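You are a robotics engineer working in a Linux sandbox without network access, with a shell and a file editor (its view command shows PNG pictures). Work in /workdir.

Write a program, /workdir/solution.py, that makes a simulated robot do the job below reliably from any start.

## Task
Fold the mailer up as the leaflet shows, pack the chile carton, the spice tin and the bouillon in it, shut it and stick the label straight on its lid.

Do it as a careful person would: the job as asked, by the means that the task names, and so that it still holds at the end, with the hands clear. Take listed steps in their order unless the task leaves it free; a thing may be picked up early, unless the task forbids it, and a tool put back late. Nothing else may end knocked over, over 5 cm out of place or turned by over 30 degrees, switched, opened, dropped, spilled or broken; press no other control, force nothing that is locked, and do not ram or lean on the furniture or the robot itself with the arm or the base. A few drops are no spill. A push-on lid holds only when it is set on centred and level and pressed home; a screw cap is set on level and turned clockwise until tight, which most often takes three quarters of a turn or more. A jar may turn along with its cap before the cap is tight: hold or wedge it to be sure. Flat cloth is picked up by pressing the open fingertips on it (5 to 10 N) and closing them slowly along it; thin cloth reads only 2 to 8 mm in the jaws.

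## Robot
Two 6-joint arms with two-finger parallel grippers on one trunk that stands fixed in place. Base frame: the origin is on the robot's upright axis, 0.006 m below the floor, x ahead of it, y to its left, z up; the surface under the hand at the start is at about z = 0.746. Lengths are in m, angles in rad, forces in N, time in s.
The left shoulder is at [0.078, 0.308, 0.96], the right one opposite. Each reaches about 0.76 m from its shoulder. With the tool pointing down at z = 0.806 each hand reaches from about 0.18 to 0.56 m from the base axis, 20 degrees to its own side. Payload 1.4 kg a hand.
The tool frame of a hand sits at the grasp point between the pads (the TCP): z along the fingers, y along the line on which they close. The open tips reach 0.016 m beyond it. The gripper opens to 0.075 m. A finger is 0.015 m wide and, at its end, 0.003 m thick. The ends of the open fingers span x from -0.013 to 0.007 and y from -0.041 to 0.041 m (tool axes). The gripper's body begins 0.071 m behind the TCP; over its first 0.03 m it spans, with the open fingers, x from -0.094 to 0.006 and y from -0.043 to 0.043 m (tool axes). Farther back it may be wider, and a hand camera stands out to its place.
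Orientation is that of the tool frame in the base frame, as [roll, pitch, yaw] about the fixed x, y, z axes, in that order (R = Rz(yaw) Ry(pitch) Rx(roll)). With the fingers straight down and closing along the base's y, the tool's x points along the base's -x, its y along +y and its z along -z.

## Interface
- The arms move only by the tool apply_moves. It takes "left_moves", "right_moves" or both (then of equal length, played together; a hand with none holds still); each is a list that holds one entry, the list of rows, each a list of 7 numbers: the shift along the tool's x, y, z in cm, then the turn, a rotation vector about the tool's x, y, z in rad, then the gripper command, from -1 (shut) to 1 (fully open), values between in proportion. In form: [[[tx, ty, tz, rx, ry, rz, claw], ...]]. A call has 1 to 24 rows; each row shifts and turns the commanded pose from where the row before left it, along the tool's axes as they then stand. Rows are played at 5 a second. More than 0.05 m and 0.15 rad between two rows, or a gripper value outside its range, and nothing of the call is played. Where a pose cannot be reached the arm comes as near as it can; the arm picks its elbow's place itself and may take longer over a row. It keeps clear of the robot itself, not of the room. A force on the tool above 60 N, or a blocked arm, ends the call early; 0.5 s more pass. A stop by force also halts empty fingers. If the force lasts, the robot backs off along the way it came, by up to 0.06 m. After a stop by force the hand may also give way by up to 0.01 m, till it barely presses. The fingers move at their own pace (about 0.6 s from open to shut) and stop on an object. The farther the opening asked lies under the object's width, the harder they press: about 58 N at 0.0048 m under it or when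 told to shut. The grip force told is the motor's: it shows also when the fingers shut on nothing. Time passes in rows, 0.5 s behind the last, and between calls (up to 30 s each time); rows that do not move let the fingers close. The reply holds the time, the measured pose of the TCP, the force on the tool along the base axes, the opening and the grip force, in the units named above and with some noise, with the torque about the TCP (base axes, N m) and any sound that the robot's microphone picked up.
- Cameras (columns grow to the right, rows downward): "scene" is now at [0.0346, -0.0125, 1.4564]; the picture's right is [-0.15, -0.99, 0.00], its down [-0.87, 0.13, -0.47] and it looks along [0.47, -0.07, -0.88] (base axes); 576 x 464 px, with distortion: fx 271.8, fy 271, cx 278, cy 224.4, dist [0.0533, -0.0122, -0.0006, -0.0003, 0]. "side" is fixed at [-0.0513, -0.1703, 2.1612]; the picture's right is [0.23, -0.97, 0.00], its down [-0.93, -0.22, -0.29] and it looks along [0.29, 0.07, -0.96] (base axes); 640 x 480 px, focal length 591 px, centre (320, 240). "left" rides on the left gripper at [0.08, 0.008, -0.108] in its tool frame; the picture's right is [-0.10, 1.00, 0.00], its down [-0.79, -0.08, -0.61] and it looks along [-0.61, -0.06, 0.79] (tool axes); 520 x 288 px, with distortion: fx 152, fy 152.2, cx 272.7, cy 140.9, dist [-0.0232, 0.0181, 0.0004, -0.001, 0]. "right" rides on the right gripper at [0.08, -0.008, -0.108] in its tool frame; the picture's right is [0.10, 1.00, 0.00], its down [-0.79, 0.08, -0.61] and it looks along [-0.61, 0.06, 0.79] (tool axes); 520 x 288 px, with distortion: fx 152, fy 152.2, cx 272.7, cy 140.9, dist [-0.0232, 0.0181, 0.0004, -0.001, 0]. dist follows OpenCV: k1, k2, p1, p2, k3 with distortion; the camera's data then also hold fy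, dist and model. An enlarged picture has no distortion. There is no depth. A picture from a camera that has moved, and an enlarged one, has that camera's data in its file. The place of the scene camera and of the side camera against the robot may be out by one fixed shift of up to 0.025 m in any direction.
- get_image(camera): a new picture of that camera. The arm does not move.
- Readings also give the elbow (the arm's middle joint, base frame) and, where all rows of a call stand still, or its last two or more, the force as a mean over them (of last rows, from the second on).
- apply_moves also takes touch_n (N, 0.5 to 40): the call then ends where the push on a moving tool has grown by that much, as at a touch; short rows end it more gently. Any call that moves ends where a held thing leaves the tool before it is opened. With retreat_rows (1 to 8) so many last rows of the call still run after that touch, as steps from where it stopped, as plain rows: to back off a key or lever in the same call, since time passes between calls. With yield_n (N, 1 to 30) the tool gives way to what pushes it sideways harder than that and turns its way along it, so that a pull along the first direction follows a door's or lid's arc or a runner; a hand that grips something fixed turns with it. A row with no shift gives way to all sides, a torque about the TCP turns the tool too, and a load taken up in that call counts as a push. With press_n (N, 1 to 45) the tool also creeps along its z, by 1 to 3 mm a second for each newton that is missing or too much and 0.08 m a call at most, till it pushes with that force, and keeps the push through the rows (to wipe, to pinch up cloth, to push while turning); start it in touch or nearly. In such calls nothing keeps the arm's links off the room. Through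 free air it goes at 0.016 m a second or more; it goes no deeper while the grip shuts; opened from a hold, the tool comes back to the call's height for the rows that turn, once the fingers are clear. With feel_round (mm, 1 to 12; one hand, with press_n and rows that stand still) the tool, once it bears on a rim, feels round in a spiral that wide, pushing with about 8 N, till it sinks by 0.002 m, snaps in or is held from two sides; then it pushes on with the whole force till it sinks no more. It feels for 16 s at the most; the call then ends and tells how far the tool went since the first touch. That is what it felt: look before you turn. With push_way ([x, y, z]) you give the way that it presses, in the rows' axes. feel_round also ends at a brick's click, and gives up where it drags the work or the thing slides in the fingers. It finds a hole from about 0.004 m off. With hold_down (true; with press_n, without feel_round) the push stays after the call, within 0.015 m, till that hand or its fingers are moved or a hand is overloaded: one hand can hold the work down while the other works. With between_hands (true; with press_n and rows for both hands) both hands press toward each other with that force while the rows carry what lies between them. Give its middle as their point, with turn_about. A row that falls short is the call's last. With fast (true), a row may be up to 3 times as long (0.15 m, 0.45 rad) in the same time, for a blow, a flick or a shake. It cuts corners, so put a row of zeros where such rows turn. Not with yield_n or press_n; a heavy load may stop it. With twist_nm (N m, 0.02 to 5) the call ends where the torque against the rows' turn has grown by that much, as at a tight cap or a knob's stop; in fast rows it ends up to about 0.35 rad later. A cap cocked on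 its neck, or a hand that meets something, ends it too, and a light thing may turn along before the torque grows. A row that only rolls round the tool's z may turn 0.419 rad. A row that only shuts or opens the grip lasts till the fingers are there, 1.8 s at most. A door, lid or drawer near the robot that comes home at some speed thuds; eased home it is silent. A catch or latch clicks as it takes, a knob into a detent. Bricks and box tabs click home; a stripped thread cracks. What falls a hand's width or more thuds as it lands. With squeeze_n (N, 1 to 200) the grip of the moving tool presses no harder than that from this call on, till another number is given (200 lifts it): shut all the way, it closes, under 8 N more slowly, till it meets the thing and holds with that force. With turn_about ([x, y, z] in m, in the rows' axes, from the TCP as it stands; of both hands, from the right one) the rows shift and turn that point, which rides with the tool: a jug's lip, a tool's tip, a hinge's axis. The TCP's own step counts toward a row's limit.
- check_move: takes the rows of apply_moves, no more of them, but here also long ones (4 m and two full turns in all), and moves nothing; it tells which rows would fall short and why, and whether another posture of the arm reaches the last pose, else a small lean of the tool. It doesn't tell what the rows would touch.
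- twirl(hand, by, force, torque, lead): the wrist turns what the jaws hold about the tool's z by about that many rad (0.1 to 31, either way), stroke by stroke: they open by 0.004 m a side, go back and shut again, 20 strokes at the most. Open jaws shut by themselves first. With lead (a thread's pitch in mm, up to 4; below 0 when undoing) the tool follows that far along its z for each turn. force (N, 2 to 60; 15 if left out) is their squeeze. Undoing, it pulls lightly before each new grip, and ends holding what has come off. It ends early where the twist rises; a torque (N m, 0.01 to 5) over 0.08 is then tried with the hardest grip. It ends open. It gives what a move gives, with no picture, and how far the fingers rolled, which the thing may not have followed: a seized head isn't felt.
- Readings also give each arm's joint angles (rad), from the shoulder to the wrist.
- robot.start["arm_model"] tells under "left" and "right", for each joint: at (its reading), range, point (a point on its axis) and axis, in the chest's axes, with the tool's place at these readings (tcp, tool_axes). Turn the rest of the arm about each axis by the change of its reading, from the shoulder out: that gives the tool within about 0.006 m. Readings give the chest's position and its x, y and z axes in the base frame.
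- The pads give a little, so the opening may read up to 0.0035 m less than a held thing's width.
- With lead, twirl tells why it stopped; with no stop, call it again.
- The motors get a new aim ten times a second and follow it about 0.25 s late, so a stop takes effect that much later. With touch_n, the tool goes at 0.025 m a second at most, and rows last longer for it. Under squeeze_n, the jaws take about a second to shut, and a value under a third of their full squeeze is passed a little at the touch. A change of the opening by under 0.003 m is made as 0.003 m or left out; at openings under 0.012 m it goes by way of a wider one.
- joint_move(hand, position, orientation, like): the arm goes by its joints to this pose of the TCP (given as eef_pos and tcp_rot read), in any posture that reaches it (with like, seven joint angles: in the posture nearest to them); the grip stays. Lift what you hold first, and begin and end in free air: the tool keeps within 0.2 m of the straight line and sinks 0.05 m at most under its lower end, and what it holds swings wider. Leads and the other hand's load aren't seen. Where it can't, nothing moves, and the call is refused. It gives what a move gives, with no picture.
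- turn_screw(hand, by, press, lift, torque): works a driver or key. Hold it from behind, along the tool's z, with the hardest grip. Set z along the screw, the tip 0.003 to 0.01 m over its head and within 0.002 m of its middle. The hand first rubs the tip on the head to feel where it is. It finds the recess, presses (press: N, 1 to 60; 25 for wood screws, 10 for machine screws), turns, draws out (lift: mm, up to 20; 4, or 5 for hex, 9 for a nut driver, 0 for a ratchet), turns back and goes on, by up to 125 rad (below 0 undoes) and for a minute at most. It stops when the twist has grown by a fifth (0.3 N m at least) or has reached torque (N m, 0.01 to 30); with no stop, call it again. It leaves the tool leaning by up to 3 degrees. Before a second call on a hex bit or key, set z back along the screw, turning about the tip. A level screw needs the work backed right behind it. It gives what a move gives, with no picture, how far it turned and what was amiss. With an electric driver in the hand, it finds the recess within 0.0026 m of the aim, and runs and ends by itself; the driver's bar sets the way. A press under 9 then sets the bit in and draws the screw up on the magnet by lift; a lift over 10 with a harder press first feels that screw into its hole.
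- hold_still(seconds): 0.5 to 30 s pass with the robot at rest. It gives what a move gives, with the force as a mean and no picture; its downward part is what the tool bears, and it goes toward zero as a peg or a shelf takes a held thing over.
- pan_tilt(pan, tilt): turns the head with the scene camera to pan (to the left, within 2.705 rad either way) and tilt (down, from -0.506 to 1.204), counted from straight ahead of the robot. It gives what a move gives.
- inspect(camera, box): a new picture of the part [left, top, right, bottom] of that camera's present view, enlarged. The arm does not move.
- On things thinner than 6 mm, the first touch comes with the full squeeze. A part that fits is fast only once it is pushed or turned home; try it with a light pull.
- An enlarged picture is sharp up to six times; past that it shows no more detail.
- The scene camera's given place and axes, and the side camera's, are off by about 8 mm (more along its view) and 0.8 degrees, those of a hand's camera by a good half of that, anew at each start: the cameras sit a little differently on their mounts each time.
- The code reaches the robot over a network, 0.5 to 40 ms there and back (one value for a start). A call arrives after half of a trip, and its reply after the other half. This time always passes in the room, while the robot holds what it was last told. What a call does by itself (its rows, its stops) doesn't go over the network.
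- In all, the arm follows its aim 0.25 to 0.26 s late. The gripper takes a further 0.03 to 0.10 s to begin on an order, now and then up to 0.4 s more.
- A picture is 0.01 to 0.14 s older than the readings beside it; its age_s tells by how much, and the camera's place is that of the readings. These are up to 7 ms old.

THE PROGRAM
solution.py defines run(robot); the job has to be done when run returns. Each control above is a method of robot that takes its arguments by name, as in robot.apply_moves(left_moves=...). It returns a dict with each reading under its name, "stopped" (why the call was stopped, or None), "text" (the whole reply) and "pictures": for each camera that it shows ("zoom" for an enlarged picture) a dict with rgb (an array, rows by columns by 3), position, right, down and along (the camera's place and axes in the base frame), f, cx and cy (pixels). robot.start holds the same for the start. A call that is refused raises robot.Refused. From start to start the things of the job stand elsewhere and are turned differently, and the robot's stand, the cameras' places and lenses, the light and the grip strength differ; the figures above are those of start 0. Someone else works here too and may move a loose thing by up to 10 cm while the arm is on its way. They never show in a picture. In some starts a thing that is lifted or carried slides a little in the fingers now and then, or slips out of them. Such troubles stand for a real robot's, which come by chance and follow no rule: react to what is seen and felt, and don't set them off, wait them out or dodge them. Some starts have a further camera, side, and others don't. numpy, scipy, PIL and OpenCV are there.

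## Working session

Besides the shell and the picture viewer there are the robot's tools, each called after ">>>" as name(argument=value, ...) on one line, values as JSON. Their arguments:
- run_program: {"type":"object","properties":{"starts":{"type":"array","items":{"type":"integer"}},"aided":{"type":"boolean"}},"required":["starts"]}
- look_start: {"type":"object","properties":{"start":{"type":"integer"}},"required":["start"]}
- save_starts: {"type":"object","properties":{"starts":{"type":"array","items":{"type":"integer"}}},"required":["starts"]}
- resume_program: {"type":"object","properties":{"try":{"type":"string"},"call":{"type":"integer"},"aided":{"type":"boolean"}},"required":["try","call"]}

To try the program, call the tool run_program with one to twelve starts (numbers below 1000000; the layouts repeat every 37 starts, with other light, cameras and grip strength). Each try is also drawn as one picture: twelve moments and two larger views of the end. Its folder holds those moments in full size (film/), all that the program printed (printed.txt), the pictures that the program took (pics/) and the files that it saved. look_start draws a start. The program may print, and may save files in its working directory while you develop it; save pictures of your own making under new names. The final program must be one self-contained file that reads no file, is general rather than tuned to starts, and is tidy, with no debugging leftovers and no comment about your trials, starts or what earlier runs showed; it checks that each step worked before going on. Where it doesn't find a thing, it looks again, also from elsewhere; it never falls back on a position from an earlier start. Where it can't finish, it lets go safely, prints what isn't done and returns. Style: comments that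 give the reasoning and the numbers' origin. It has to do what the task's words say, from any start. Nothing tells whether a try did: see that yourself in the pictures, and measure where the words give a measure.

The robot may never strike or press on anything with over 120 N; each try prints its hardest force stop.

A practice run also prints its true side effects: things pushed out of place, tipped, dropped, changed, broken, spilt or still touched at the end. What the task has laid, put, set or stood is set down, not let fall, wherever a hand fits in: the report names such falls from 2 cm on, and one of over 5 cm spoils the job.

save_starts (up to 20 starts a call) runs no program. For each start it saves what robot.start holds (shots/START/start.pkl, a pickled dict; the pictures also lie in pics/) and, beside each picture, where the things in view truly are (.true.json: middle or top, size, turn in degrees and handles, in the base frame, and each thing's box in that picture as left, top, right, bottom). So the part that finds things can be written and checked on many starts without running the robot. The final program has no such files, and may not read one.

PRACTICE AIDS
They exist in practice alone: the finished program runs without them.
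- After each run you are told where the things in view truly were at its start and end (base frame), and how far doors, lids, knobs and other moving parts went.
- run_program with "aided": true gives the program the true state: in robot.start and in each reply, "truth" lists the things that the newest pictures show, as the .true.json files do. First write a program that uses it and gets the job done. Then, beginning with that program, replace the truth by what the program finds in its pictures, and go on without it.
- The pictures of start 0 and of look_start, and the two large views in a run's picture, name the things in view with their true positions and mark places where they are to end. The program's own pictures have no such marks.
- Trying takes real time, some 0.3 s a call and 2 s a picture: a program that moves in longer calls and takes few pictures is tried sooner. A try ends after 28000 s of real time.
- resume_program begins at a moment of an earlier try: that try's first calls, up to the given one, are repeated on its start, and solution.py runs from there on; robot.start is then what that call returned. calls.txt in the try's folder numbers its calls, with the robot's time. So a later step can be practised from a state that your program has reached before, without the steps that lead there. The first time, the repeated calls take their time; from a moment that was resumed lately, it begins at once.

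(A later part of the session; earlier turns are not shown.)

>>> run_program(starts=[0,1,2,3,5,6,7,8,9,11], aided=true)

```text
start 0: the program ran to its end; ended at 1082 s after 729 calls; force stops 0; side effects: none; picture: runs/079_start0/film.png
truly, at the start (base frame, m): mailer middle [0.345, -0.064, 0.748], turned -79.0 degrees; chile carton middle [0.682, 0.144, 0.755], turned -46.0 degrees; mailer inside top [0.349, -0.063, 0.749], turned -79.0 degrees; spice tin middle [0.432, 0.316, 0.755], turned 124.0 degrees; bouillon middle [0.214, -0.443, 0.754], turned -178.0 degrees; label middle [0.462, -0.351, 0.821], turned -117.0 degrees; mailer right outer wall middle [0.371, -0.197, 0.748], turned to 0.0 degrees (shut 90.0, open 0.0); mailer right wall top middle [0.378, -0.231, 0.748], turned to 0.0 degrees (shut 90.0, open 0.0); mailer right front ear middle [0.275, -0.21, 0.748], turned to -0.0 degrees (shut 90.0, open 0.0); mailer right inner wall middle [0.385, -0.265, 0.748], turned to 0.0 degrees (shut 90.0, open 0.0); mailer right back ear middle [0.465, -0.173, 0.748], turned to 0.0 degrees (shut 90.0, open 0.0); mailer front wall middle [0.249, -0.083, 0.748], turned to 0.0 degrees (shut 90.0, open 0.0); label feeder middle [0.491, -0.367, 0.784], turned -117.0 degrees; mailer back wall middle [0.441, -0.045, 0.748], turned to -0.0 degrees (shut 90.0, open 0.0); mailer right lid wing middle [0.56, -0.14, 0.748], turned to 0.0 degrees (shut 90.0, open 0.0); mailer lid middle [0.536, -0.027, 0.748], turned to -0.0 degrees (shut 90.0, open 0.0)
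truly, at the end (base frame, m): mailer middle [0.398, 0.051, 0.748], turned -91.0 degrees; chile carton middle [0.603, 0.39, 0.755], turned 10.0 degrees; mailer inside top [0.402, 0.051, 0.749], turned -91.0 degrees; spice tin middle [0.558, 0.195, 0.755], turned 120.0 degrees; bouillon middle [0.214, -0.443, 0.754], turned -178.0 degrees; label middle [0.462, -0.351, 0.821], turned -117.0 degrees; mailer left inner wall middle [0.4, 0.255, 0.749], turned to 0.4 degrees (shut 90.0, open 0.0); label feeder middle [0.491, -0.367, 0.784], turned -117.0 degrees; mailer left lid wing middle [0.471, 0.165, 0.877], turned to 14.4 degrees (shut 90.0, open 0.0); mailer left wall top middle [0.4, 0.221, 0.748], turned to 0.6 degrees (shut 90.0, open 0.0); mailer left front ear middle [0.36, 0.149, 0.78], turned to 94.7 degrees (shut 90.0, open 0.0); mailer left outer wall middle [0.399, 0.186, 0.748], turned to 0.3 degrees (shut 90.0, open 0.0); mailer left back ear middle [0.439, 0.151, 0.781], turned to 89.7 degrees (shut 90.0, open 0.0); mailer right wall top middle [0.397, -0.091, 0.801], turned to 39.3 degrees (shut 90.0, open 0.0); mailer right inner wall middle [0.397, -0.061, 0.812], turned to 73.9 degrees (shut 90.0, open 0.0); mailer front wall middle [0.329, 0.052, 0.779], turned to 86.0 degrees (shut 90.0, open 0.0)
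truly, parts that move: mailer right outer wall turns from 90 (shut) to 0 (open) degrees: 0 at the start, -0.1 to 90.5 on the way, 51.9 at the end; mailer right wall top turns from 90 (shut) to 0 (open) degrees: 0 at the start, 0 to 68.1 on the way, 39.3 at the end; mailer right front ear turns from 90 (shut) to 0 (open) degrees: -0 at the start, -19.6 to 157.4 on the way, 89.5 at the end; mailer right inner wall turns from 90 (shut) to 0 (open) degrees: 0 at the start, 0 to 123 on the way, 73.9 at the end; mailer right back ear turns from 90 (shut) to 0 (open) degrees: 0 at the start, -18.3 to 142.5 on the way, 87 at the end; mailer front wall turns from 90 (shut) to 0 (open) degrees: 0 at the start, 0 to 143.4 on the way, 86 at the end; mailer back wall turns from 90 (shut) to 0 (open) degrees: -0 at the start, -0 to 100.2 on the way, 84.5 at the end; mailer right lid wing turns from 90 (shut) to 0 (open) degrees: 0 at the start, 0 to 0.9 on the way, 0.8 at the end

start 1: the program ran to its end; ended at 975 s after 504 calls; force stops 0; side effects: none; picture: runs/079_start1/film.png
truly, at the start (base frame, m): mailer middle [0.351, 0.022, 0.744], turned -116.0 degrees; chile carton middle [0.589, 0.367, 0.752], turned -75.0 degrees; mailer inside top [0.355, 0.021, 0.746], turned -116.0 degrees; spice tin middle [0.375, 0.31, 0.751], turned 1.0 degrees; bouillon middle [0.383, -0.323, 0.751], turned -140.0 degrees; label middle [0.541, -0.413, 0.818], turned -105.0 degrees; mailer front wall middle [0.263, 0.066, 0.744], turned to 0.0 degrees (shut 90.0, open 0.0); mailer left front ear middle [0.321, 0.182, 0.744], turned to -0.0 degrees (shut 90.0, open 0.0); mailer right wall top middle [0.276, -0.13, 0.744], turned to 0.0 degrees (shut 90.0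, open 0.0); mailer right outer wall middle [0.291, -0.099, 0.744], turned to 0.0 degrees (shut 90.0, open 0.0); mailer right inner wall middle [0.261, -0.161, 0.744], turned to 0.0 degrees (shut 90.0, open 0.0); mailer left outer wall middle [0.411, 0.144, 0.744], turned to 0.0 degrees (shut 90.0, open 0.0); mailer right back ear middle [0.38, -0.137, 0.744], turned to 0.0 degrees (shut 90.0, open 0.0); mailer left wall top middle [0.426, 0.175, 0.744], turned to 0.0 degrees (shut 90.0, open 0.0); mailer right front ear middle [0.207, -0.051, 0.744], turned to -0.0 degrees (shut 90.0, open 0.0); mailer left inner wall middle [0.441, 0.206, 0.744], turned to 0.0 degrees (shut 90.0, open 0.0)
truly, at the end (base frame, m): mailer middle [0.393, 0.011, 0.744], turned -86.0 degrees; chile carton middle [0.589, 0.367, 0.752], turned -75.0 degrees; mailer inside top [0.397, 0.011, 0.746], turned -86.0 degrees; spice tin middle [0.326, 0.35, 0.751], turned 41.0 degrees; bouillon middle [0.383, -0.323, 0.751], turned -140.0 degrees; label middle [0.541, -0.413, 0.818], turned -105.0 degrees; mailer left inner wall middle [0.379, 0.214, 0.745], turned to 0.3 degrees (shut 90.0, open 0.0); mailer right wall top middle [0.402, -0.131, 0.798], turned to 40.1 degrees (shut 90.0, open 0.0); mailer left wall top middle [0.382, 0.18, 0.745], turned to 0.5 degrees (shut 90.0, open 0.0); mailer left lid wing middle [0.467, 0.131, 0.873], turned to 1.3 degrees (shut 90.0, open 0.0); mailer right inner wall middle [0.4, -0.101, 0.809], turned to 72.9 degrees (shut 90.0, open 0.0); mailer left outer wall middle [0.384, 0.145, 0.745], turned to 0.2 degrees (shut 90.0, open 0.0); mailer left front ear middle [0.348, 0.106, 0.777], turned to 92.3 degrees (shut 90.0, open 0.0); mailer right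 lid wing middle [0.483, -0.099, 0.873], turned to 1.0 degrees (shut 90.0, open 0.0); mailer right outer wall middle [0.401, -0.112, 0.769], turned to 51.9 degrees (shut 90.0, open 0.0); mailer right front ear middle [0.361, -0.092, 0.777], turned to 89.6 degrees (shut 90.0, open 0.0)
truly, parts that move: mailer front wall turns from 90 (shut) to 0 (open) degrees: 0 at the start, 0 to 144.1 on the way, 86.4 at the end; mailer left front ear turns from 90 (shut) to 0 (open) degrees: -0 at the start, -21.4 to 164.6 on the way, 92.3 at the end; mailer right wall top turns from 90 (shut) to 0 (open) degrees: 0 at the start, 0 to 69.9 on the way, 40.1 at the end; mailer right outer wall turns from 90 (shut) to 0 (open) degrees: 0 at the start, -0.1 to 90.5 on the way, 51.9 at the end; mailer right inner wall turns from 90 (shut) to 0 (open) degrees: 0 at the start, 0 to 121.7 on the way, 72.9 at the end; mailer left outer wall turns from 90 (shut) to 0 (open) degrees: 0 at the start, -0.5 to 4.3 on the way, 0.2 at the end; mailer right back ear turns from 90 (shut) to 0 (open) degrees: 0 at the start, -14.9 to 132.3 on the way, 86.2 at the end; mailer left wall top turns from 90 (shut) to 0 (open) degrees: 0 at the start, 0 to 0.6 on the way, 0.5 at the end

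start 2: the program ran to its end; ended at 527 s after 298 calls; force stops 0; side effects: none; picture: runs/079_start2/film.png
truly, at the start (base frame, m): mailer middle [0.295, 0.038, 0.735], turned -84.0 degrees; chile carton middle [0.447, 0.318, 0.742], turned 68.0 degrees; mailer inside top [0.299, 0.039, 0.736], turned -84.0 degrees; spice tin middle [0.385, 0.435, 0.742], turned -30.0 degrees; bouillon middle [0.219, -0.286, 0.741], turned -83.0 degrees; label middle [0.351, -0.324, 0.809], turned -75.0 degrees; mailer left wall top middle [0.278, 0.207, 0.735], turned to 0.0 degrees (shut 90.0, open 0.0); mailer left inner wall middle [0.275, 0.242, 0.735], turned to 0.0 degrees (shut 90.0, open 0.0); mailer left back ear middle [0.378, 0.177, 0.735], turned to 0.0 degrees (shut 90.0, open 0.0); mailer left outer wall middle [0.281, 0.173, 0.735], turned to 0.0 degrees (shut 90.0, open 0.0); mailer right front ear middle [0.212, -0.101, 0.735], turned to -0.0 degrees (shut 90.0, open 0.0); mailer right outer wall middle [0.309, -0.096, 0.735], turned to 0.0 degrees (shut 90.0, open 0.0); mailer right wall top middle [0.312, -0.131, 0.735], turned to 0.0 degrees (shut 90.0, open 0.0); mailer right inner wall middle [0.316, -0.165, 0.735], turned to 0.0 degrees (shut 90.0, open 0.0); mailer front wall middle [0.198, 0.029, 0.735], turned to 0.0 degrees (shut 90.0, open 0.0); mailer left front ear middle [0.186, 0.158, 0.735], turned to -0.0 degrees (shut 90.0, open 0.0)
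truly, at the end (base frame, m): mailer middle [0.397, 0.1, 0.735], turned -91.0 degrees; chile carton middle [0.427, 0.529, 0.742], turned 3.0 degrees; mailer inside top [0.401, 0.1, 0.737], turned -91.0 degrees; spice tin middle [0.385, 0.435, 0.742], turned -30.0 degrees; bouillon middle [0.219, -0.286, 0.741], turned -83.0 degrees; label middle [0.351, -0.324, 0.809], turned -75.0 degrees; label feeder middle [0.383, -0.316, 0.771], turned -75.0 degrees; mailer left front ear middle [0.32, 0.231, 0.762], turned to -0.9 degrees (shut 90.0, open 0.0); mailer left inner wall middle [0.4, 0.304, 0.735], turned to 0.0 degrees (shut 90.0, open 0.0); mailer left wall top middle [0.399, 0.27, 0.735], turned to 0.0 degrees (shut 90.0, open 0.0); mailer left outer wall middle [0.399, 0.235, 0.735], turned to 0.0 degrees (shut 90.0, open 0.0); mailer left back ear middle [0.496, 0.228, 0.735], turned to 0.4 degrees (shut 90.0, open 0.0); mailer front wall middle [0.317, 0.102, 0.764], turned to 66.0 degrees (shut 90.0, open 0.0); mailer right inner wall middle [0.393, -0.104, 0.735], turned to 0.0 degrees (shut 90.0, open 0.0); mailer back wall middle [0.495, 0.099, 0.735], turned to -0.0 degrees (shut 90.0, open 0.0); mailer left lid wing middle [0.595, 0.212, 0.735], turned to 0.0 degrees (shut 90.0, open 0.0)
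truly, parts that move: mailer left wall top turns from 90 (shut) to 0 (open) degrees: 0 at the start, 0 to 0 on the way, 0 at the end; mailer left inner wall turns from 90 (shut) to 0 (open) degrees: 0 at the start, 0 to 0 on the way, 0 at the end; mailer left back ear turns from 90 (shut) to 0 (open) degrees: 0 at the start, 0 to 6.8 on the way, 0.4 at the end; mailer left outer wall turns from 90 (shut) to 0 (open) degrees: 0 at the start, 0 to 0 on the way, 0 at the end; mailer right front ear turns from 90 (shut) to 0 (open) degrees: -0 at the start, -7.2 to -0 on the way, -0.9 at the end; mailer right outer wall turns from 90 (shut) to 0 (open) degrees: 0 at the start, 0 to 0.1 on the way, 0 at the end; mailer right wall top turns from 90 (shut) to 0 (open) degrees: 0 at the start, 0 to 0 on the way, 0 at the end; mailer right inner wall turns from 90 (shut) to 0 (open) degrees: 0 at the start, 0 to 0 on the way, 0 at the end

start 3: the program ran to its end; ended at 997 s after 544 calls; force stops 0; side effects: none; picture: runs/079_start3/film.png
truly, at the start (base frame, m): mailer middle [0.264, -0.157, 0.743], turned -106.0 degrees; chile carton middle [0.394, 0.353, 0.751], turned 133.0 degrees; mailer inside top [0.268, -0.158, 0.745], turned -106.0 degrees; spice tin middle [0.463, 0.015, 0.75], turned 75.0 degrees; bouillon middle [0.232, -0.517, 0.75], turned -138.0 degrees; label middle [0.369, -0.452, 0.817], turned -81.0 degrees; mailer right outer wall middle [0.226, -0.286, 0.743], turned to 0.0 degrees (shut 90.0, open 0.0); mailer right back ear middle [0.321, -0.308, 0.743], turned to 0.0 degrees (shut 90.0, open 0.0); mailer right wall top middle [0.217, -0.32, 0.743], turned to 0.0 degrees (shut 90.0, open 0.0); mailer right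 inner wall middle [0.207, -0.352, 0.743], turned to 0.0 degrees (shut 90.0, open 0.0); mailer right front ear middle [0.135, -0.254, 0.743], turned to -0.0 degrees (shut 90.0, open 0.0); mailer back wall middle [0.359, -0.184, 0.743], turned to -0.0 degrees (shut 90.0, open 0.0); label feeder middle [0.402, -0.447, 0.779], turned -81.0 degrees; mailer right lid wing middle [0.42, -0.323, 0.743], turned to 0.0 degrees (shut 90.0, open 0.0); mailer front wall middle [0.171, -0.129, 0.743], turned to 0.0 degrees (shut 90.0, open 0.0); mailer lid middle [0.451, -0.212, 0.743], turned to -0.0 degrees (shut 90.0, open 0.0)
truly, at the end (base frame, m): mailer middle [0.405, -0.023, 0.743], turned -92.0 degrees; chile carton middle [0.394, 0.353, 0.751], turned 133.0 degrees; mailer inside top [0.409, -0.023, 0.745], turned -92.0 degrees; spice tin middle [0.524, 0.303, 0.75], turned 151.0 degrees; bouillon middle [0.232, -0.517, 0.75], turned -138.0 degrees; label middle [0.369, -0.452, 0.817], turned -81.0 degrees; label feeder middle [0.402, -0.447, 0.779], turned -81.0 degrees; mailer right wall top middle [0.4, -0.165, 0.796], turned to 39.6 degrees (shut 90.0, open 0.0); mailer right inner wall middle [0.401, -0.135, 0.809], turned to 70.9 degrees (shut 90.0, open 0.0); mailer right lid wing middle [0.484, -0.141, 0.872], turned to -0.0 degrees (shut 90.0, open 0.0); mailer left inner wall middle [0.411, 0.181, 0.744], turned to 0.4 degrees (shut 90.0, open 0.0); mailer right outer wall middle [0.401, -0.146, 0.768], turned to 51.8 degrees (shut 90.0, open 0.0); mailer right front ear middle [0.362, -0.122, 0.776], turned to 89.6 degrees (shut 90.0, open 0.0); mailer left wall top middle [0.41, 0.147, 0.744], turned to 0.5 degrees (shut 90.0, open 0.0); mailer right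 back ear middle [0.442, -0.125, 0.777], turned to 87.7 degrees (shut 90.0, open 0.0); mailer left lid wing middle [0.491, 0.09, 0.872], turned to 1.3 degrees (shut 90.0, open 0.0)
truly, parts that move: mailer right outer wall turns from 90 (shut) to 0 (open) degrees: 0 at the start, 0 to 90.4 on the way, 51.8 at the end; mailer right back ear turns from 90 (shut) to 0 (open) degrees: 0 at the start, -16.4 to 153 on the way, 87.7 at the end; mailer right wall top turns from 90 (shut) to 0 (open) degrees: 0 at the start, 0 to 69.5 on the way, 39.6 at the end; mailer right inner wall turns from 90 (shut) to 0 (open) degrees: 0 at the start, 0 to 118.5 on the way, 70.9 at the end; mailer right front ear turns from 90 (shut) to 0 (open) degrees: -0 at the start, -12.8 to 160.2 on the way, 89.6 at the end; mailer back wall turns from 90 (shut) to 0 (open) degrees: -0 at the start, -0 to 143.5 on the way, 82.4 at the end; mailer right lid wing turns from 90 (shut) to 0 (open) degrees: 0 at the start, 0 to 1 on the way, -0 at the end; mailer front wall turns from 90 (shut) to 0 (open) degrees: 0 at the start, 0 to 141 on the way, 84.5 at the end

start 5: the program ran to its end; ended at 1550 s after 784 calls; force stops 0; side effects: none; picture: runs/079_start5/film.png
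truly, at the start (base frame, m): mailer middle [0.236, -0.09, 0.744], turned -95.0 degrees; chile carton middle [0.23, 0.244, 0.752], turned -124.0 degrees; mailer inside top [0.24, -0.091, 0.746], turned -95.0 degrees; spice tin middle [0.444, 0.115, 0.751], turned 58.0 degrees; bouillon middle [0.212, -0.381, 0.751], turned 74.0 degrees; label middle [0.455, -0.379, 0.818], turned -76.0 degrees; mailer right back ear middle [0.32, -0.229, 0.744], turned to 0.0 degrees (shut 90.0, open 0.0); mailer left outer wall middle [0.249, 0.044, 0.744], turned to 0.0 degrees (shut 90.0, open 0.0); mailer left wall top middle [0.252, 0.079, 0.744], turned to 0.0 degrees (shut 90.0, open 0.0); mailer left back ear middle [0.345, 0.03, 0.744], turned to 0.0 degrees (shut 90.0, open 0.0); mailer right outer wall middle [0.223, -0.225, 0.744], turned to 0.0 degrees (shut 90.0, open 0.0); mailer right wall top middle [0.22, -0.26, 0.744], turned to 0.0 degrees (shut 90.0, open 0.0); mailer left inner wall middle [0.255, 0.113, 0.744], turned to 0.0 degrees (shut 90.0, open 0.0); mailer right inner wall middle [0.217, -0.294, 0.744], turned to 0.0 degrees (shut 90.0, open 0.0); mailer right lid wing middle [0.42, -0.224, 0.744], turned to 0.0 degrees (shut 90.0, open 0.0); mailer left front ear middle [0.152, 0.048, 0.744], turned to -0.0 degrees (shut 90.0, open 0.0)
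truly, at the end (base frame, m): mailer middle [0.387, 0.029, 0.744], turned -84.0 degrees; chile carton middle [0.383, 0.086, 0.755], turned -175.0 degrees; mailer inside top [0.391, 0.029, 0.746], turned -84.0 degrees; spice tin middle [0.393, 0.035, 0.754], turned -174.0 degrees; bouillon middle [0.397, -0.029, 0.754], turned 7.0 degrees; label middle [0.389, 0.011, 0.806], turned -84.0 degrees; label feeder middle [0.487, -0.371, 0.78], turned -76.0 degrees; mailer left wall top middle [0.376, 0.128, 0.808], turned to 81.6 degrees (shut 90.0, open 0.0); mailer left front ear middle [0.339, 0.124, 0.775], turned to 89.6 degrees (shut 90.0, open 0.0); mailer left outer wall middle [0.376, 0.132, 0.776], turned to 89.6 degrees (shut 90.0, open 0.0); mailer left inner wall middle [0.377, 0.125, 0.777], turned to 97.7 degrees (shut 90.0, open 0.0); mailer left lid wing middle [0.377, 0.121, 0.781], turned to 89.1 degrees (shut 90.0, open 0.0); mailer left back ear middle [0.412, 0.132, 0.774], turned to 89.6 degrees (shut 90.0, open 0.0); mailer right wall top middle [0.399, -0.071, 0.808], turned to 78.8 degrees (shut 90.0, open 0.0); mailer right outer wall middle [0.399, -0.074, 0.776], turned to 89.7 degrees (shut 90.0, open 0.0); mailer right inner wall middle [0.398, -0.067, 0.777], turned to 100.4 degrees (shut 90.0, open 0.0)
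truly, parts that move: mailer right back ear turns from 90 (shut) to 0 (open) degrees: 0 at the start, -25.2 to 150 on the way, 89.6 at the end; mailer left outer wall turns from 90 (shut) to 0 (open) degrees: 0 at the start, 0 to 90.4 on the way, 89.6 at the end; mailer left wall top turns from 90 (shut) to 0 (open) degrees: 0 at the start, 0 to 98.2 on the way, 81.6 at the end; mailer left back ear turns from 90 (shut) to 0 (open) degrees: 0 at the start, -25.2 to 155.7 on the way, 89.6 at the end; mailer right outer wall turns from 90 (shut) to 0 (open) degrees: 0 at the start, -0.1 to 90.6 on the way, 89.7 at the end; mailer right wall top turns from 90 (shut) to 0 (open) degrees: 0 at the start, 0 to 79.5 on the way, 78.8 at the end; mailer left inner wall turns from 90 (shut) to 0 (open) degrees: 0 at the start, 0 to 111.4 on the way, 97.7 at the end; mailer right inner wall turns from 90 (shut) to 0 (open) degrees: 0 at the start, 0 to 110.5 on the way, 100.4 at the end

start 6: the program ran to its end; ended at 1001 s after 528 calls; force stops 0; side effects: none; picture: runs/079_start6/film.png
truly, at the start (base frame, m): mailer middle [0.342, -0.028, 0.736], turned -97.0 degrees; chile carton middle [0.58, 0.225, 0.744], turned 132.0 degrees; mailer inside top [0.346, -0.029, 0.738], turned -97.0 degrees; spice tin middle [0.355, 0.407, 0.743], turned 123.0 degrees; bouillon middle [0.559, -0.257, 0.743], turned -155.0 degrees; label middle [0.518, -0.376, 0.81], turned -121.0 degrees; label feeder middle [0.547, -0.393, 0.772], turned -121.0 degrees; mailer right inner wall middle [0.317, -0.231, 0.736], turned to 0.0 degrees (shut 90.0, open 0.0); mailer right wall top middle [0.321, -0.197, 0.736], turned to 0.0 degrees (shut 90.0, open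 0.0); mailer left inner wall middle [0.368, 0.174, 0.736], turned to 0.0 degrees (shut 90.0, open 0.0); mailer right outer wall middle [0.325, -0.162, 0.736], turned to 0.0 degrees (shut 90.0, open 0.0); mailer right back ear middle [0.422, -0.169, 0.736], turned to 0.0 degrees (shut 90.0, open 0.0); mailer left wall top middle [0.363, 0.14, 0.736], turned to 0.0 degrees (shut 90.0, open 0.0); mailer right front ear middle [0.23, -0.145, 0.736], turned to -0.0 degrees (shut 90.0, open 0.0)
truly, at the end (base frame, m): mailer middle [0.407, 0.059, 0.736], turned -88.0 degrees; chile carton middle [0.527, 0.391, 0.744], turned -139.0 degrees; mailer inside top [0.411, 0.059, 0.738], turned -88.0 degrees; spice tin middle [0.355, 0.407, 0.743], turned 123.0 degrees; bouillon middle [0.559, -0.257, 0.743], turned -155.0 degrees; label middle [0.518, -0.376, 0.81], turned -121.0 degrees; mailer left inner wall middle [0.401, 0.263, 0.737], turned to 0.6 degrees (shut 90.0, open 0.0); mailer left wall top middle [0.402, 0.229, 0.737], turned to 0.7 degrees (shut 90.0, open 0.0); mailer left lid wing middle [0.479, 0.177, 0.865], turned to 3.6 degrees (shut 90.0, open 0.0); mailer left front ear middle [0.366, 0.156, 0.768], turned to 93.6 degrees (shut 90.0, open 0.0); mailer left outer wall middle [0.403, 0.194, 0.736], turned to 0.3 degrees (shut 90.0, open 0.0); label feeder middle [0.547, -0.393, 0.772], turned -121.0 degrees; mailer left back ear middle [0.444, 0.16, 0.769], turned to 90.0 degrees (shut 90.0, open 0.0); mailer right wall top middle [0.411, -0.083, 0.789], turned to 39.8 degrees (shut 90.0, open 0.0); mailer right inner wall middle [0.41, -0.053, 0.801], turned to 73.4 degrees (shut 90.0, open 0.0); mailer tuck flap middle [0.489, 0.061, 0.956], turned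 to 1.3 degrees (shut 90.0, open 0.0)
truly, parts that move: mailer right inner wall turns from 90 (shut) to 0 (open) degrees: 0 at the start, 0 to 122.5 on the way, 73.4 at the end; mailer right wall top turns from 90 (shut) to 0 (open) degrees: 0 at the start, 0 to 69.1 on the way, 39.8 at the end; mailer left inner wall turns from 90 (shut) to 0 (open) degrees: 0 at the start, 0 to 0.7 on the way, 0.6 at the end; mailer right outer wall turns from 90 (shut) to 0 (open) degrees: 0 at the start, -0.1 to 90.4 on the way, 51.9 at the end; mailer right back ear turns from 90 (shut) to 0 (open) degrees: 0 at the start, -16.2 to 144.3 on the way, 86.6 at the end; mailer left wall top turns from 90 (shut) to 0 (open) degrees: 0 at the start, 0 to 0.9 on the way, 0.7 at the end; mailer right front ear turns from 90 (shut) to 0 (open) degrees: -0 at the start, -24.6 to 158.8 on the way, 89.4 at the end; mailer left front ear turns from 90 (shut) to 0 (open) degrees: -0 at the start, -24.6 to 163.2 on the way, 93.6 at the end

start 7: the program ran to its end; ended at 1265 s after 672 calls; force stops 0; side effects: none; picture: runs/079_start7/film.png
truly, at the start (base frame, m): mailer middle [0.356, -0.106, 0.733], turned -80.0 degrees; chile carton middle [0.309, 0.293, 0.74], turned 145.0 degrees; mailer inside top [0.36, -0.106, 0.734], turned -80.0 degrees; spice tin middle [0.391, 0.2, 0.74], turned -5.0 degrees; bouillon middle [0.332, -0.421, 0.739], turned -73.0 degrees; label middle [0.453, -0.48, 0.806], turned -96.0 degrees; mailer left front ear middle [0.238, 0.005, 0.733], turned to -0.0 degrees (shut 90.0, open 0.0); mailer right inner wall middle [0.39, -0.307, 0.733], turned to 0.0 degrees (shut 90.0, open 0.0); mailer left outer wall middle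 [0.333, 0.027, 0.733], turned to 0.0 degrees (shut 90.0, open 0.0); mailer right wall top middle [0.385, -0.274, 0.733], turned to 0.0 degrees (shut 90.0, open 0.0); mailer left wall top middle [0.327, 0.061, 0.733], turned to 0.0 degrees (shut 90.0, open 0.0); mailer left inner wall middle [0.321, 0.095, 0.733], turned to 0.0 degrees (shut 90.0, open 0.0); mailer right outer wall middle [0.379, -0.239, 0.733], turned to 0.0 degrees (shut 90.0, open 0.0); mailer right front ear middle [0.282, -0.251, 0.733], turned to -0.0 degrees (shut 90.0, open 0.0); mailer front wall middle [0.259, -0.123, 0.733], turned to 0.0 degrees (shut 90.0, open 0.0); label feeder middle [0.485, -0.483, 0.769], turned -96.0 degrees
truly, at the end (base frame, m): mailer middle [0.389, -0.036, 0.733], turned -92.0 degrees; chile carton middle [0.392, 0.02, 0.743], turned 177.0 degrees; mailer inside top [0.393, -0.037, 0.734], turned -92.0 degrees; spice tin middle [0.396, -0.032, 0.743], turned -3.0 degrees; bouillon middle [0.385, -0.097, 0.742], turned -1.0 degrees; label middle [0.387, -0.055, 0.795], turned -92.0 degrees; mailer right wall top middle [0.386, -0.137, 0.797], turned to 78.4 degrees (shut 90.0, open 0.0); label feeder middle [0.485, -0.483, 0.769], turned -96.0 degrees; mailer right front ear middle [0.349, -0.136, 0.763], turned to 89.6 degrees (shut 90.0, open 0.0); mailer right outer wall middle [0.386, -0.14, 0.765], turned to 89.7 degrees (shut 90.0, open 0.0); mailer right inner wall middle [0.386, -0.133, 0.766], turned to 100.8 degrees (shut 90.0, open 0.0); mailer right lid wing middle [0.386, -0.129, 0.77], turned to 89.1 degrees (shut 90.0, open 0.0); mailer right back ear middle [0.422, -0.137, 0.763], turned to 89.6 degrees (shut 90.0, open 0.0); mailer left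 wall top middle [0.391, 0.064, 0.796], turned to 81.5 degrees (shut 90.0, open 0.0); mailer left front ear middle [0.354, 0.065, 0.763], turned to 89.6 degrees (shut 90.0, open 0.0); mailer left outer wall middle [0.391, 0.067, 0.765], turned to 89.6 degrees (shut 90.0, open 0.0)
truly, parts that move: mailer left front ear turns from 90 (shut) to 0 (open) degrees: -0 at the start, -24.5 to 160.5 on the way, 89.6 at the end; mailer right inner wall turns from 90 (shut) to 0 (open) degrees: 0 at the start, 0 to 110.6 on the way, 100.8 at the end; mailer left outer wall turns from 90 (shut) to 0 (open) degrees: 0 at the start, 0 to 90.4 on the way, 89.6 at the end; mailer right wall top turns from 90 (shut) to 0 (open) degrees: 0 at the start, 0 to 79.5 on the way, 78.4 at the end; mailer left wall top turns from 90 (shut) to 0 (open) degrees: 0 at the start, 0 to 98.6 on the way, 81.5 at the end; mailer left inner wall turns from 90 (shut) to 0 (open) degrees: 0 at the start, 0 to 107.1 on the way, 97.8 at the end; mailer right outer wall turns from 90 (shut) to 0 (open) degrees: 0 at the start, -0.1 to 90.5 on the way, 89.7 at the end; mailer right front ear turns from 90 (shut) to 0 (open) degrees: -0 at the start, -24.5 to 161.9 on the way, 89.6 at the end

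start 8: the program ran to its end; ended at 1162 s after 627 calls; force stops 0; side effects: kit box flap is still touched; picture: runs/079_start8/film.png
truly, at the start (base frame, m): mailer middle [0.338, 0.047, 0.747], turned -93.0 degrees; chile carton middle [0.56, 0.256, 0.755], turned -10.0 degrees; mailer inside top [0.342, 0.047, 0.749], turned -93.0 degrees; spice tin middle [0.43, 0.361, 0.754], turned -42.0 degrees; bouillon middle [0.234, -0.297, 0.754], turned 14.0 degrees; label middle [0.494, -0.244, 0.821], turned -65.0 degrees; mailer right outer wall middle [0.331, -0.088, 0.747], turned to 0.0 degrees (shut 90.0, open 0.0); mailer left outer wall middle [0.345, 0.182, 0.747], turned to 0.0 degrees (shut 90.0, open 0.0); mailer left wall top middle [0.346, 0.217, 0.747], turned to 0.0 degrees (shut 90.0, open 0.0); mailer right wall top middle [0.329, -0.123, 0.747], turned to 0.0 degrees (shut 90.0, open 0.0); mailer left inner wall middle [0.348, 0.251, 0.747], turned to 0.0 degrees (shut 90.0, open 0.0); mailer right front ear middle [0.235, -0.078, 0.747], turned to -0.0 degrees (shut 90.0, open 0.0); mailer right inner wall middle [0.328, -0.157, 0.747], turned to 0.0 degrees (shut 90.0, open 0.0); mailer left front ear middle [0.248, 0.181, 0.747], turned to -0.0 degrees (shut 90.0, open 0.0); mailer left back ear middle [0.441, 0.172, 0.747], turned to 0.0 degrees (shut 90.0, open 0.0); mailer right back ear middle [0.428, -0.087, 0.747], turned to 0.0 degrees (shut 90.0, open 0.0)
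truly, at the end (base frame, m): mailer middle [0.288, 0.292, 0.747], turned -22.0 degrees; chile carton middle [0.239, 0.317, 0.758], turned 71.0 degrees; mailer inside top [0.289, 0.296, 0.749], turned -22.0 degrees; spice tin middle [0.292, 0.299, 0.757], turned 67.0 degrees; bouillon middle [0.343, 0.268, 0.757], turned 68.0 degrees; label middle [0.494, -0.244, 0.821], turned -65.0 degrees; mailer tuck flap middle [0.295, 0.311, 0.94], turned to 78.8 degrees (shut 90.0, open 0.0); mailer lid middle [0.309, 0.346, 0.874], turned to 9.0 degrees (shut 90.0, open 0.0); mailer left lid wing middle [0.211, 0.359, 0.873], turned to 80.1 degrees (shut 90.0, open 0.0); mailer right lid wing middle [0.39, 0.289, 0.873], turned to 80.6 degrees (shut 90.0, open 0.0); mailer left wall top middle [0.195, 0.329, 0.811], turned to 79.9 degrees (shut 90.0, open 0.0); mailer back wall middle [0.312, 0.354, 0.779], turned to 89.3 degrees (shut 90.0, open 0.0); mailer right wall top middle [0.381, 0.255, 0.811], turned to 80.0 degrees (shut 90.0, open 0.0); mailer left back ear middle [0.208, 0.363, 0.778], turned to 89.6 degrees (shut 90.0, open 0.0); mailer left inner wall middle [0.198, 0.327, 0.78], turned to 99.3 degrees (shut 90.0, open 0.0); mailer left outer wall middle [0.192, 0.33, 0.779], turned to 89.6 degrees (shut 90.0, open 0.0)
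truly, parts that move: mailer right outer wall turns from 90 (shut) to 0 (open) degrees: 0 at the start, -0.1 to 90.5 on the way, 89.6 at the end; mailer left outer wall turns from 90 (shut) to 0 (open) degrees: 0 at the start, 0 to 90.4 on the way, 89.6 at the end; mailer left wall top turns from 90 (shut) to 0 (open) degrees: 0 at the start, 0 to 98 on the way, 79.9 at the end; mailer right wall top turns from 90 (shut) to 0 (open) degrees: 0 at the start, 0 to 98.9 on the way, 80 at the end; mailer left inner wall turns from 90 (shut) to 0 (open) degrees: 0 at the start, 0 to 109.6 on the way, 99.3 at the end; mailer right front ear turns from 90 (shut) to 0 (open) degrees: -0 at the start, -23.4 to 159.3 on the way, 89.6 at the end; mailer right inner wall turns from 90 (shut) to 0 (open) degrees: 0 at the start, 0 to 109.9 on the way, 99.3 at the end; mailer left front ear turns from 90 (shut) to 0 (open) degrees: -0 at the start, -23.4 to 166.1 on the way, 89.6 at the end

start 9: the program ran to its end; ended at 1358 s after 669 calls; force stops 0; side effects: none; picture: runs/079_start9/film.png
truly, at the start (base frame, m): mailer middle [0.329, 0.009, 0.742], turned -109.0 degrees; chile carton middle [0.361, 0.333, 0.749], turned -97.0 degrees; mailer inside top [0.332, 0.008, 0.743], turned -109.0 degrees; spice tin middle [0.556, 0.405, 0.749], turned 26.0 degrees; bouillon middle [0.366, -0.309, 0.748], turned 11.0 degrees; label middle [0.469, -0.352, 0.816], turned -92.0 degrees; mailer left wall top middle [0.383, 0.17, 0.742], turned to 0.0 degrees (shut 90.0, open 0.0); mailer left inner wall middle [0.394, 0.203, 0.742], turned to 0.0 degrees (shut 90.0, open 0.0); mailer left outer wall middle [0.372, 0.137, 0.742], turned to 0.0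 degrees (shut 90.0, open 0.0); mailer left front ear middle [0.278, 0.163, 0.742], turned to -0.0 degrees (shut 90.0, open 0.0); mailer right outer wall middle [0.286, -0.119, 0.742], turned to 0.0 degrees (shut 90.0, open 0.0); mailer right front ear middle [0.196, -0.083, 0.742], turned to -0.0 degrees (shut 90.0, open 0.0); mailer right wall top middle [0.275, -0.152, 0.742], turned to 0.0 degrees (shut 90.0, open 0.0); mailer left back ear middle [0.462, 0.102, 0.742], turned to 0.0 degrees (shut 90.0, open 0.0); mailer right inner wall middle [0.264, -0.184, 0.742], turned to 0.0 degrees (shut 90.0, open 0.0); mailer front wall middle [0.236, 0.04, 0.742], turned to 0.0 degrees (shut 90.0, open 0.0)
truly, at the end (base frame, m): mailer middle [0.434, 0.055, 0.742], turned -96.0 degrees; chile carton middle [0.435, 0.112, 0.752], turned -7.0 degrees; mailer inside top [0.438, 0.054, 0.743], turned -96.0 degrees; spice tin middle [0.437, 0.051, 0.752], turned -8.0 degrees; bouillon middle [0.426, -0.008, 0.751], turned -6.0 degrees; label middle [0.469, -0.352, 0.816], turned -92.0 degrees; mailer left lid wing middle [0.44, 0.147, 0.822], turned to 88.2 degrees (shut 90.0, open 0.0); label feeder middle [0.502, -0.353, 0.778], turned -92.0 degrees; mailer left wall top middle [0.444, 0.154, 0.806], turned to 80.7 degrees (shut 90.0, open 0.0); mailer left front ear middle [0.408, 0.158, 0.772], turned to 89.6 degrees (shut 90.0, open 0.0); mailer left outer wall middle [0.444, 0.158, 0.774], turned to 89.6 degrees (shut 90.0, open 0.0); mailer left inner wall middle [0.444, 0.151, 0.775], turned to 98.6 degrees (shut 90.0, open 0.0); mailer tuck flap middle [0.367, 0.061, 0.862], turned to 63.9 degrees (shut 90.0, open 0.0); mailer left back ear middle [0.48, 0.151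, 0.772], turned to 89.6 degrees (shut 90.0, open 0.0); mailer lid middle [0.445, 0.054, 0.841], turned to 55.5 degrees (shut 90.0, open 0.0); mailer front wall middle [0.369, 0.061, 0.773], turned to 91.2 degrees (shut 90.0, open 0.0)
truly, parts that move: mailer left wall top turns from 90 (shut) to 0 (open) degrees: 0 at the start, 0 to 97.8 on the way, 80.7 at the end; mailer left inner wall turns from 90 (shut) to 0 (open) degrees: 0 at the start, 0 to 109.3 on the way, 98.6 at the end; mailer left outer wall turns from 90 (shut) to 0 (open) degrees: 0 at the start, 0 to 90.5 on the way, 89.6 at the end; mailer left front ear turns from 90 (shut) to 0 (open) degrees: -0 at the start, -21.1 to 167.1 on the way, 89.6 at the end; mailer right outer wall turns from 90 (shut) to 0 (open) degrees: 0 at the start, -0.1 to 90.4 on the way, 89.8 at the end; mailer right front ear turns from 90 (shut) to 0 (open) degrees: -0 at the start, -21.1 to 159.9 on the way, 89.6 at the end; mailer right wall top turns from 90 (shut) to 0 (open) degrees: 0 at the start, 0 to 77.7 on the way, 74.3 at the end; mailer left back ear turns from 90 (shut) to 0 (open) degrees: 0 at the start, -18.8 to 156.6 on the way, 89.6 at the end

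start 11: the program ran to its end; ended at 963 s after 500 calls; force stops 0; side effects: none; picture: runs/079_start11/film.png
truly, at the start (base frame, m): mailer middle [0.34, -0.048, 0.747], turned -64.0 degrees; chile carton middle [0.499, 0.279, 0.754], turned -67.0 degrees; mailer inside top [0.344, -0.046, 0.748], turned -64.0 degrees; spice tin middle [0.27, 0.281, 0.754], turned -158.0 degrees; bouillon middle [0.55, -0.428, 0.753], turned -12.0 degrees; label middle [0.738, -0.384, 0.82], turned -74.0 degrees; mailer left wall top middle [0.265, 0.104, 0.747], turned to 0.0 degrees (shut 90.0, open 0.0); mailer left outer wall middle [0.28, 0.073, 0.747], turned to 0.0 degrees (shut 90.0, open 0.0); mailer left inner wall middle [0.25, 0.135, 0.747], turned to 0.0 degrees (shut 90.0, open 0.0); mailer right front ear middle [0.311, -0.207, 0.747], turned to -0.0 degrees (shut 90.0, open 0.0); mailer left front ear middle [0.196, 0.025, 0.747], turned to -0.0 degrees (shut 90.0, open 0.0); mailer left back ear middle [0.369, 0.111, 0.747], turned to 0.0 degrees (shut 90.0, open 0.0); mailer front wall middle [0.253, -0.091, 0.747], turned to 0.0 degrees (shut 90.0, open 0.0); mailer right outer wall middle [0.4, -0.169, 0.747], turned to 0.0 degrees (shut 90.0, open 0.0); mailer right wall top middle [0.415, -0.2, 0.747], turned to 0.0 degrees (shut 90.0, open 0.0); mailer right inner wall middle [0.431, -0.231, 0.747], turned to 0.0 degrees (shut 90.0, open 0.0)
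truly, at the end (base frame, m): mailer middle [0.429, -0.024, 0.747], turned -89.0 degrees; chile carton middle [0.499, 0.279, 0.754], turned -67.0 degrees; mailer inside top [0.433, -0.024, 0.748], turned -89.0 degrees; spice tin middle [0.27, 0.281, 0.754], turned -158.0 degrees; bouillon middle [0.55, -0.428, 0.753], turned -12.0 degrees; label middle [0.738, -0.384, 0.82], turned -74.0 degrees; mailer right wall top middle [0.431, -0.166, 0.8], turned to 40.2 degrees (shut 90.0, open 0.0); mailer right inner wall middle [0.431, -0.136, 0.813], turned to 70.2 degrees (shut 90.0, open 0.0); mailer right front ear middle [0.391, -0.124, 0.78], turned to 89.6 degrees (shut 90.0, open 0.0); mailer left inner wall middle [0.427, 0.181, 0.748], turned to 0.4 degrees (shut 90.0, open 0.0); mailer right outer wall middle [0.431, -0.147, 0.772], turned to 51.7 degrees (shut 90.0, open 0.0); mailer right lid wing middle [0.517, -0.138, 0.875], turned to -0.2 degrees (shut 90.0, open 0.0); mailer left wall top middle [0.427, 0.146, 0.747], turned to 0.6 degrees (shut 90.0, open 0.0); mailer right back ear middle [0.473, -0.125, 0.781], turned to 86.4 degrees (shut 90.0, open 0.0); mailer left front ear middle [0.388, 0.077, 0.78], turned to 88.4 degrees (shut 90.0, open 0.0); mailer left outer wall middle [0.428, 0.111, 0.747], turned to 0.5 degrees (shut 90.0, open 0.0)
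truly, parts that move: mailer left wall top turns from 90 (shut) to 0 (open) degrees: 0 at the start, 0 to 0.7 on the way, 0.6 at the end; mailer left outer wall turns from 90 (shut) to 0 (open) degrees: 0 at the start, 0 to 4.6 on the way, 0.5 at the end; mailer left inner wall turns from 90 (shut) to 0 (open) degrees: 0 at the start, 0 to 0.5 on the way, 0.4 at the end; mailer right front ear turns from 90 (shut) to 0 (open) degrees: -0 at the start, -14.5 to 164.2 on the way, 89.6 at the end; mailer left front ear turns from 90 (shut) to 0 (open) degrees: -0 at the start, -14.5 to 164 on the way, 88.4 at the end; mailer left back ear turns from 90 (shut) to 0 (open) degrees: 0 at the start, -9.2 to 159.1 on the way, 90.6 at the end; mailer front wall turns from 90 (shut) to 0 (open) degrees: 0 at the start, 0 to 141.8 on the way, 83.4 at the end; mailer right outer wall turns from 90 (shut) to 0 (open) degrees: 0 at the start, -0.1 to 90.5 on the way, 51.7 at the end
```

```bash
cd /workdir; W=100 N=900 ./sm
```

```text
## runs/079_start0: [getting_ready 116];place 41,6,-88;>> move the spice tin out of the way: the spice tin has moved.;[front_wall 198];T attempt l 0,75,75;[back_wall 247];place 41,4,-88;[ears 312];place 41,6,-88;!! 612 roll_and_lock stopped in row 8 (right hand): the held thing left the tool; ;>> fold the right outer wall and the back wall and the right outer wall: stopped in row 8 (right han;FAIL Trouble('could not fold the right outer wall and the back wall and the right outer wall') phase;
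## runs/079_start1: [getting_ready 103];place 41,1,-88;[front_wall 171];place 40,1,-88;T attempt l 0,51,51;[back_wall 221];place 41,1,-88;[ears 272];FAIL Trouble('could not fold the right outer wall and the back wall and the right outer wall') phase;
## runs/079_start11: [getting_ready 101];place 41,0,-88;[front_wall 151];T attempt l 0,52,52;[back_wall 199];[ears 251];FAIL Trouble('could not fold the right outer wall and the back wall and the right outer wall') phase;
## runs/079_start2: [getting_ready 105];place 40,12,-88;FAIL Trouble('could not fold the front wall') phases:2695 front_wall:2250 fold_in_turn:1940 insist:1;
## runs/079_start3: [getting_ready 124];place 41,0,-88;[front_wall 197];T attempt l 0,53,53;[back_wall 248];[ears 302];FAIL Trouble('could not fold the right outer wall and the back wall and the right outer wall') phase;
## runs/079_start5: [getting_ready 104];place 41,4,-88;place 40,3,-88;[front_wall 169];T attempt l 0,52,52;[back_wall 218];[ears 364];!! 399 squeeze heard: click, click;place 41,0,-88;!! 458 squeeze heard: click, click;[sides 465];easiest l pack_pick 26,6,0 plate:34;easiest r pack_pick 40,-2,0 plate:41;>> pack the bouillon: the bouillon has moved.;easiest r pack_pick 40,-2,0 plate:41;>> pack the bouillon: the bouillon has moved.;easiest r pack_pick 40,-2,0 plate:41;>> pack the bouillon: the bouillon has moved.;easiest r pack_pick 40,-2,0 plate:41;!! 596 put_in heard: thud stopped in row 11 (right hand): the held thing left the tool; ;>> pack the bouillon: stopped in row 11 (right hand): the held thing left the tool; .;[packing 632];[lid_flaps 701];[shutting 740];[labelling 783];
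## runs/079_start6: [getting_ready 115];place 41,6,-88;>> move the chile carton out of the way: the chile carton has moved.;[front_wall 197];T attempt l 0,55,55;[back_wall 245];place 41,3,-88;[ears 296];FAIL Trouble('could not fold the right outer wall and the back wall and the right outer wall') phase;
## runs/079_start7: [getting_ready 140];place 41,-2,-88;[front_wall 210];T attempt l 0,48,48;[back_wall 261];[ears 314];!! 350 squeeze heard: click, click;place 41,0,-88;!! 410 squeeze heard: click, click;[sides 417];T put_in l 1,57,57;[packing 501];easiest l flap_turn 90,20,11 Lw:6;!! 525 play the right forearm leant on something, up to 4 N;[lid_flaps 572];[shutting 610];T insist r 31,31,0;[labelling 671];
## runs/079_start8: [getting_ready 100];place 41,16,-88;[front_wall 205];place 40,12,-88;T attempt l 0,43,43;[back_wall 259];place 41,10,-88;[ears 317];!! 351 squeeze heard: click, click;place 41,6,-88;!! 397 squeeze heard: click, click;[sides 404];>> pack the chile carton: the chile carton has moved.;easiest r pack_pick 26,6,0 plate:92;[packing 525];!! 546 play the left forearm leant on something, up to 5 N;place 41,1,-88;[lid_flaps 592];>> tuck in the flap: the left fingers have slipped off.;T insist l 50,50,0;FAIL Trouble('the mailer does not look as it should') phases:2695 shutting:2410 insist:1397 look:137;
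## runs/079_start9: [getting_ready 105];place 41,7,-88;[front_wall 169];T attempt l 0,43,43;[back_wall 219];[ears 271];!! 292 play the left forearm leant on something, up to 4 N;place 41,0,-88;!! 400 squeeze heard: click, click;[sides 407];[packing 489];[lid_flaps 596];>> tuck in the flap: the left fingers have slipped off.;T insist l 42,42,0;>> tuck in the flap: the right fingers have slipped off.;FAIL Trouble('could not tuck in the flap') phases:2695 shutting:2410 insist:1399;
```

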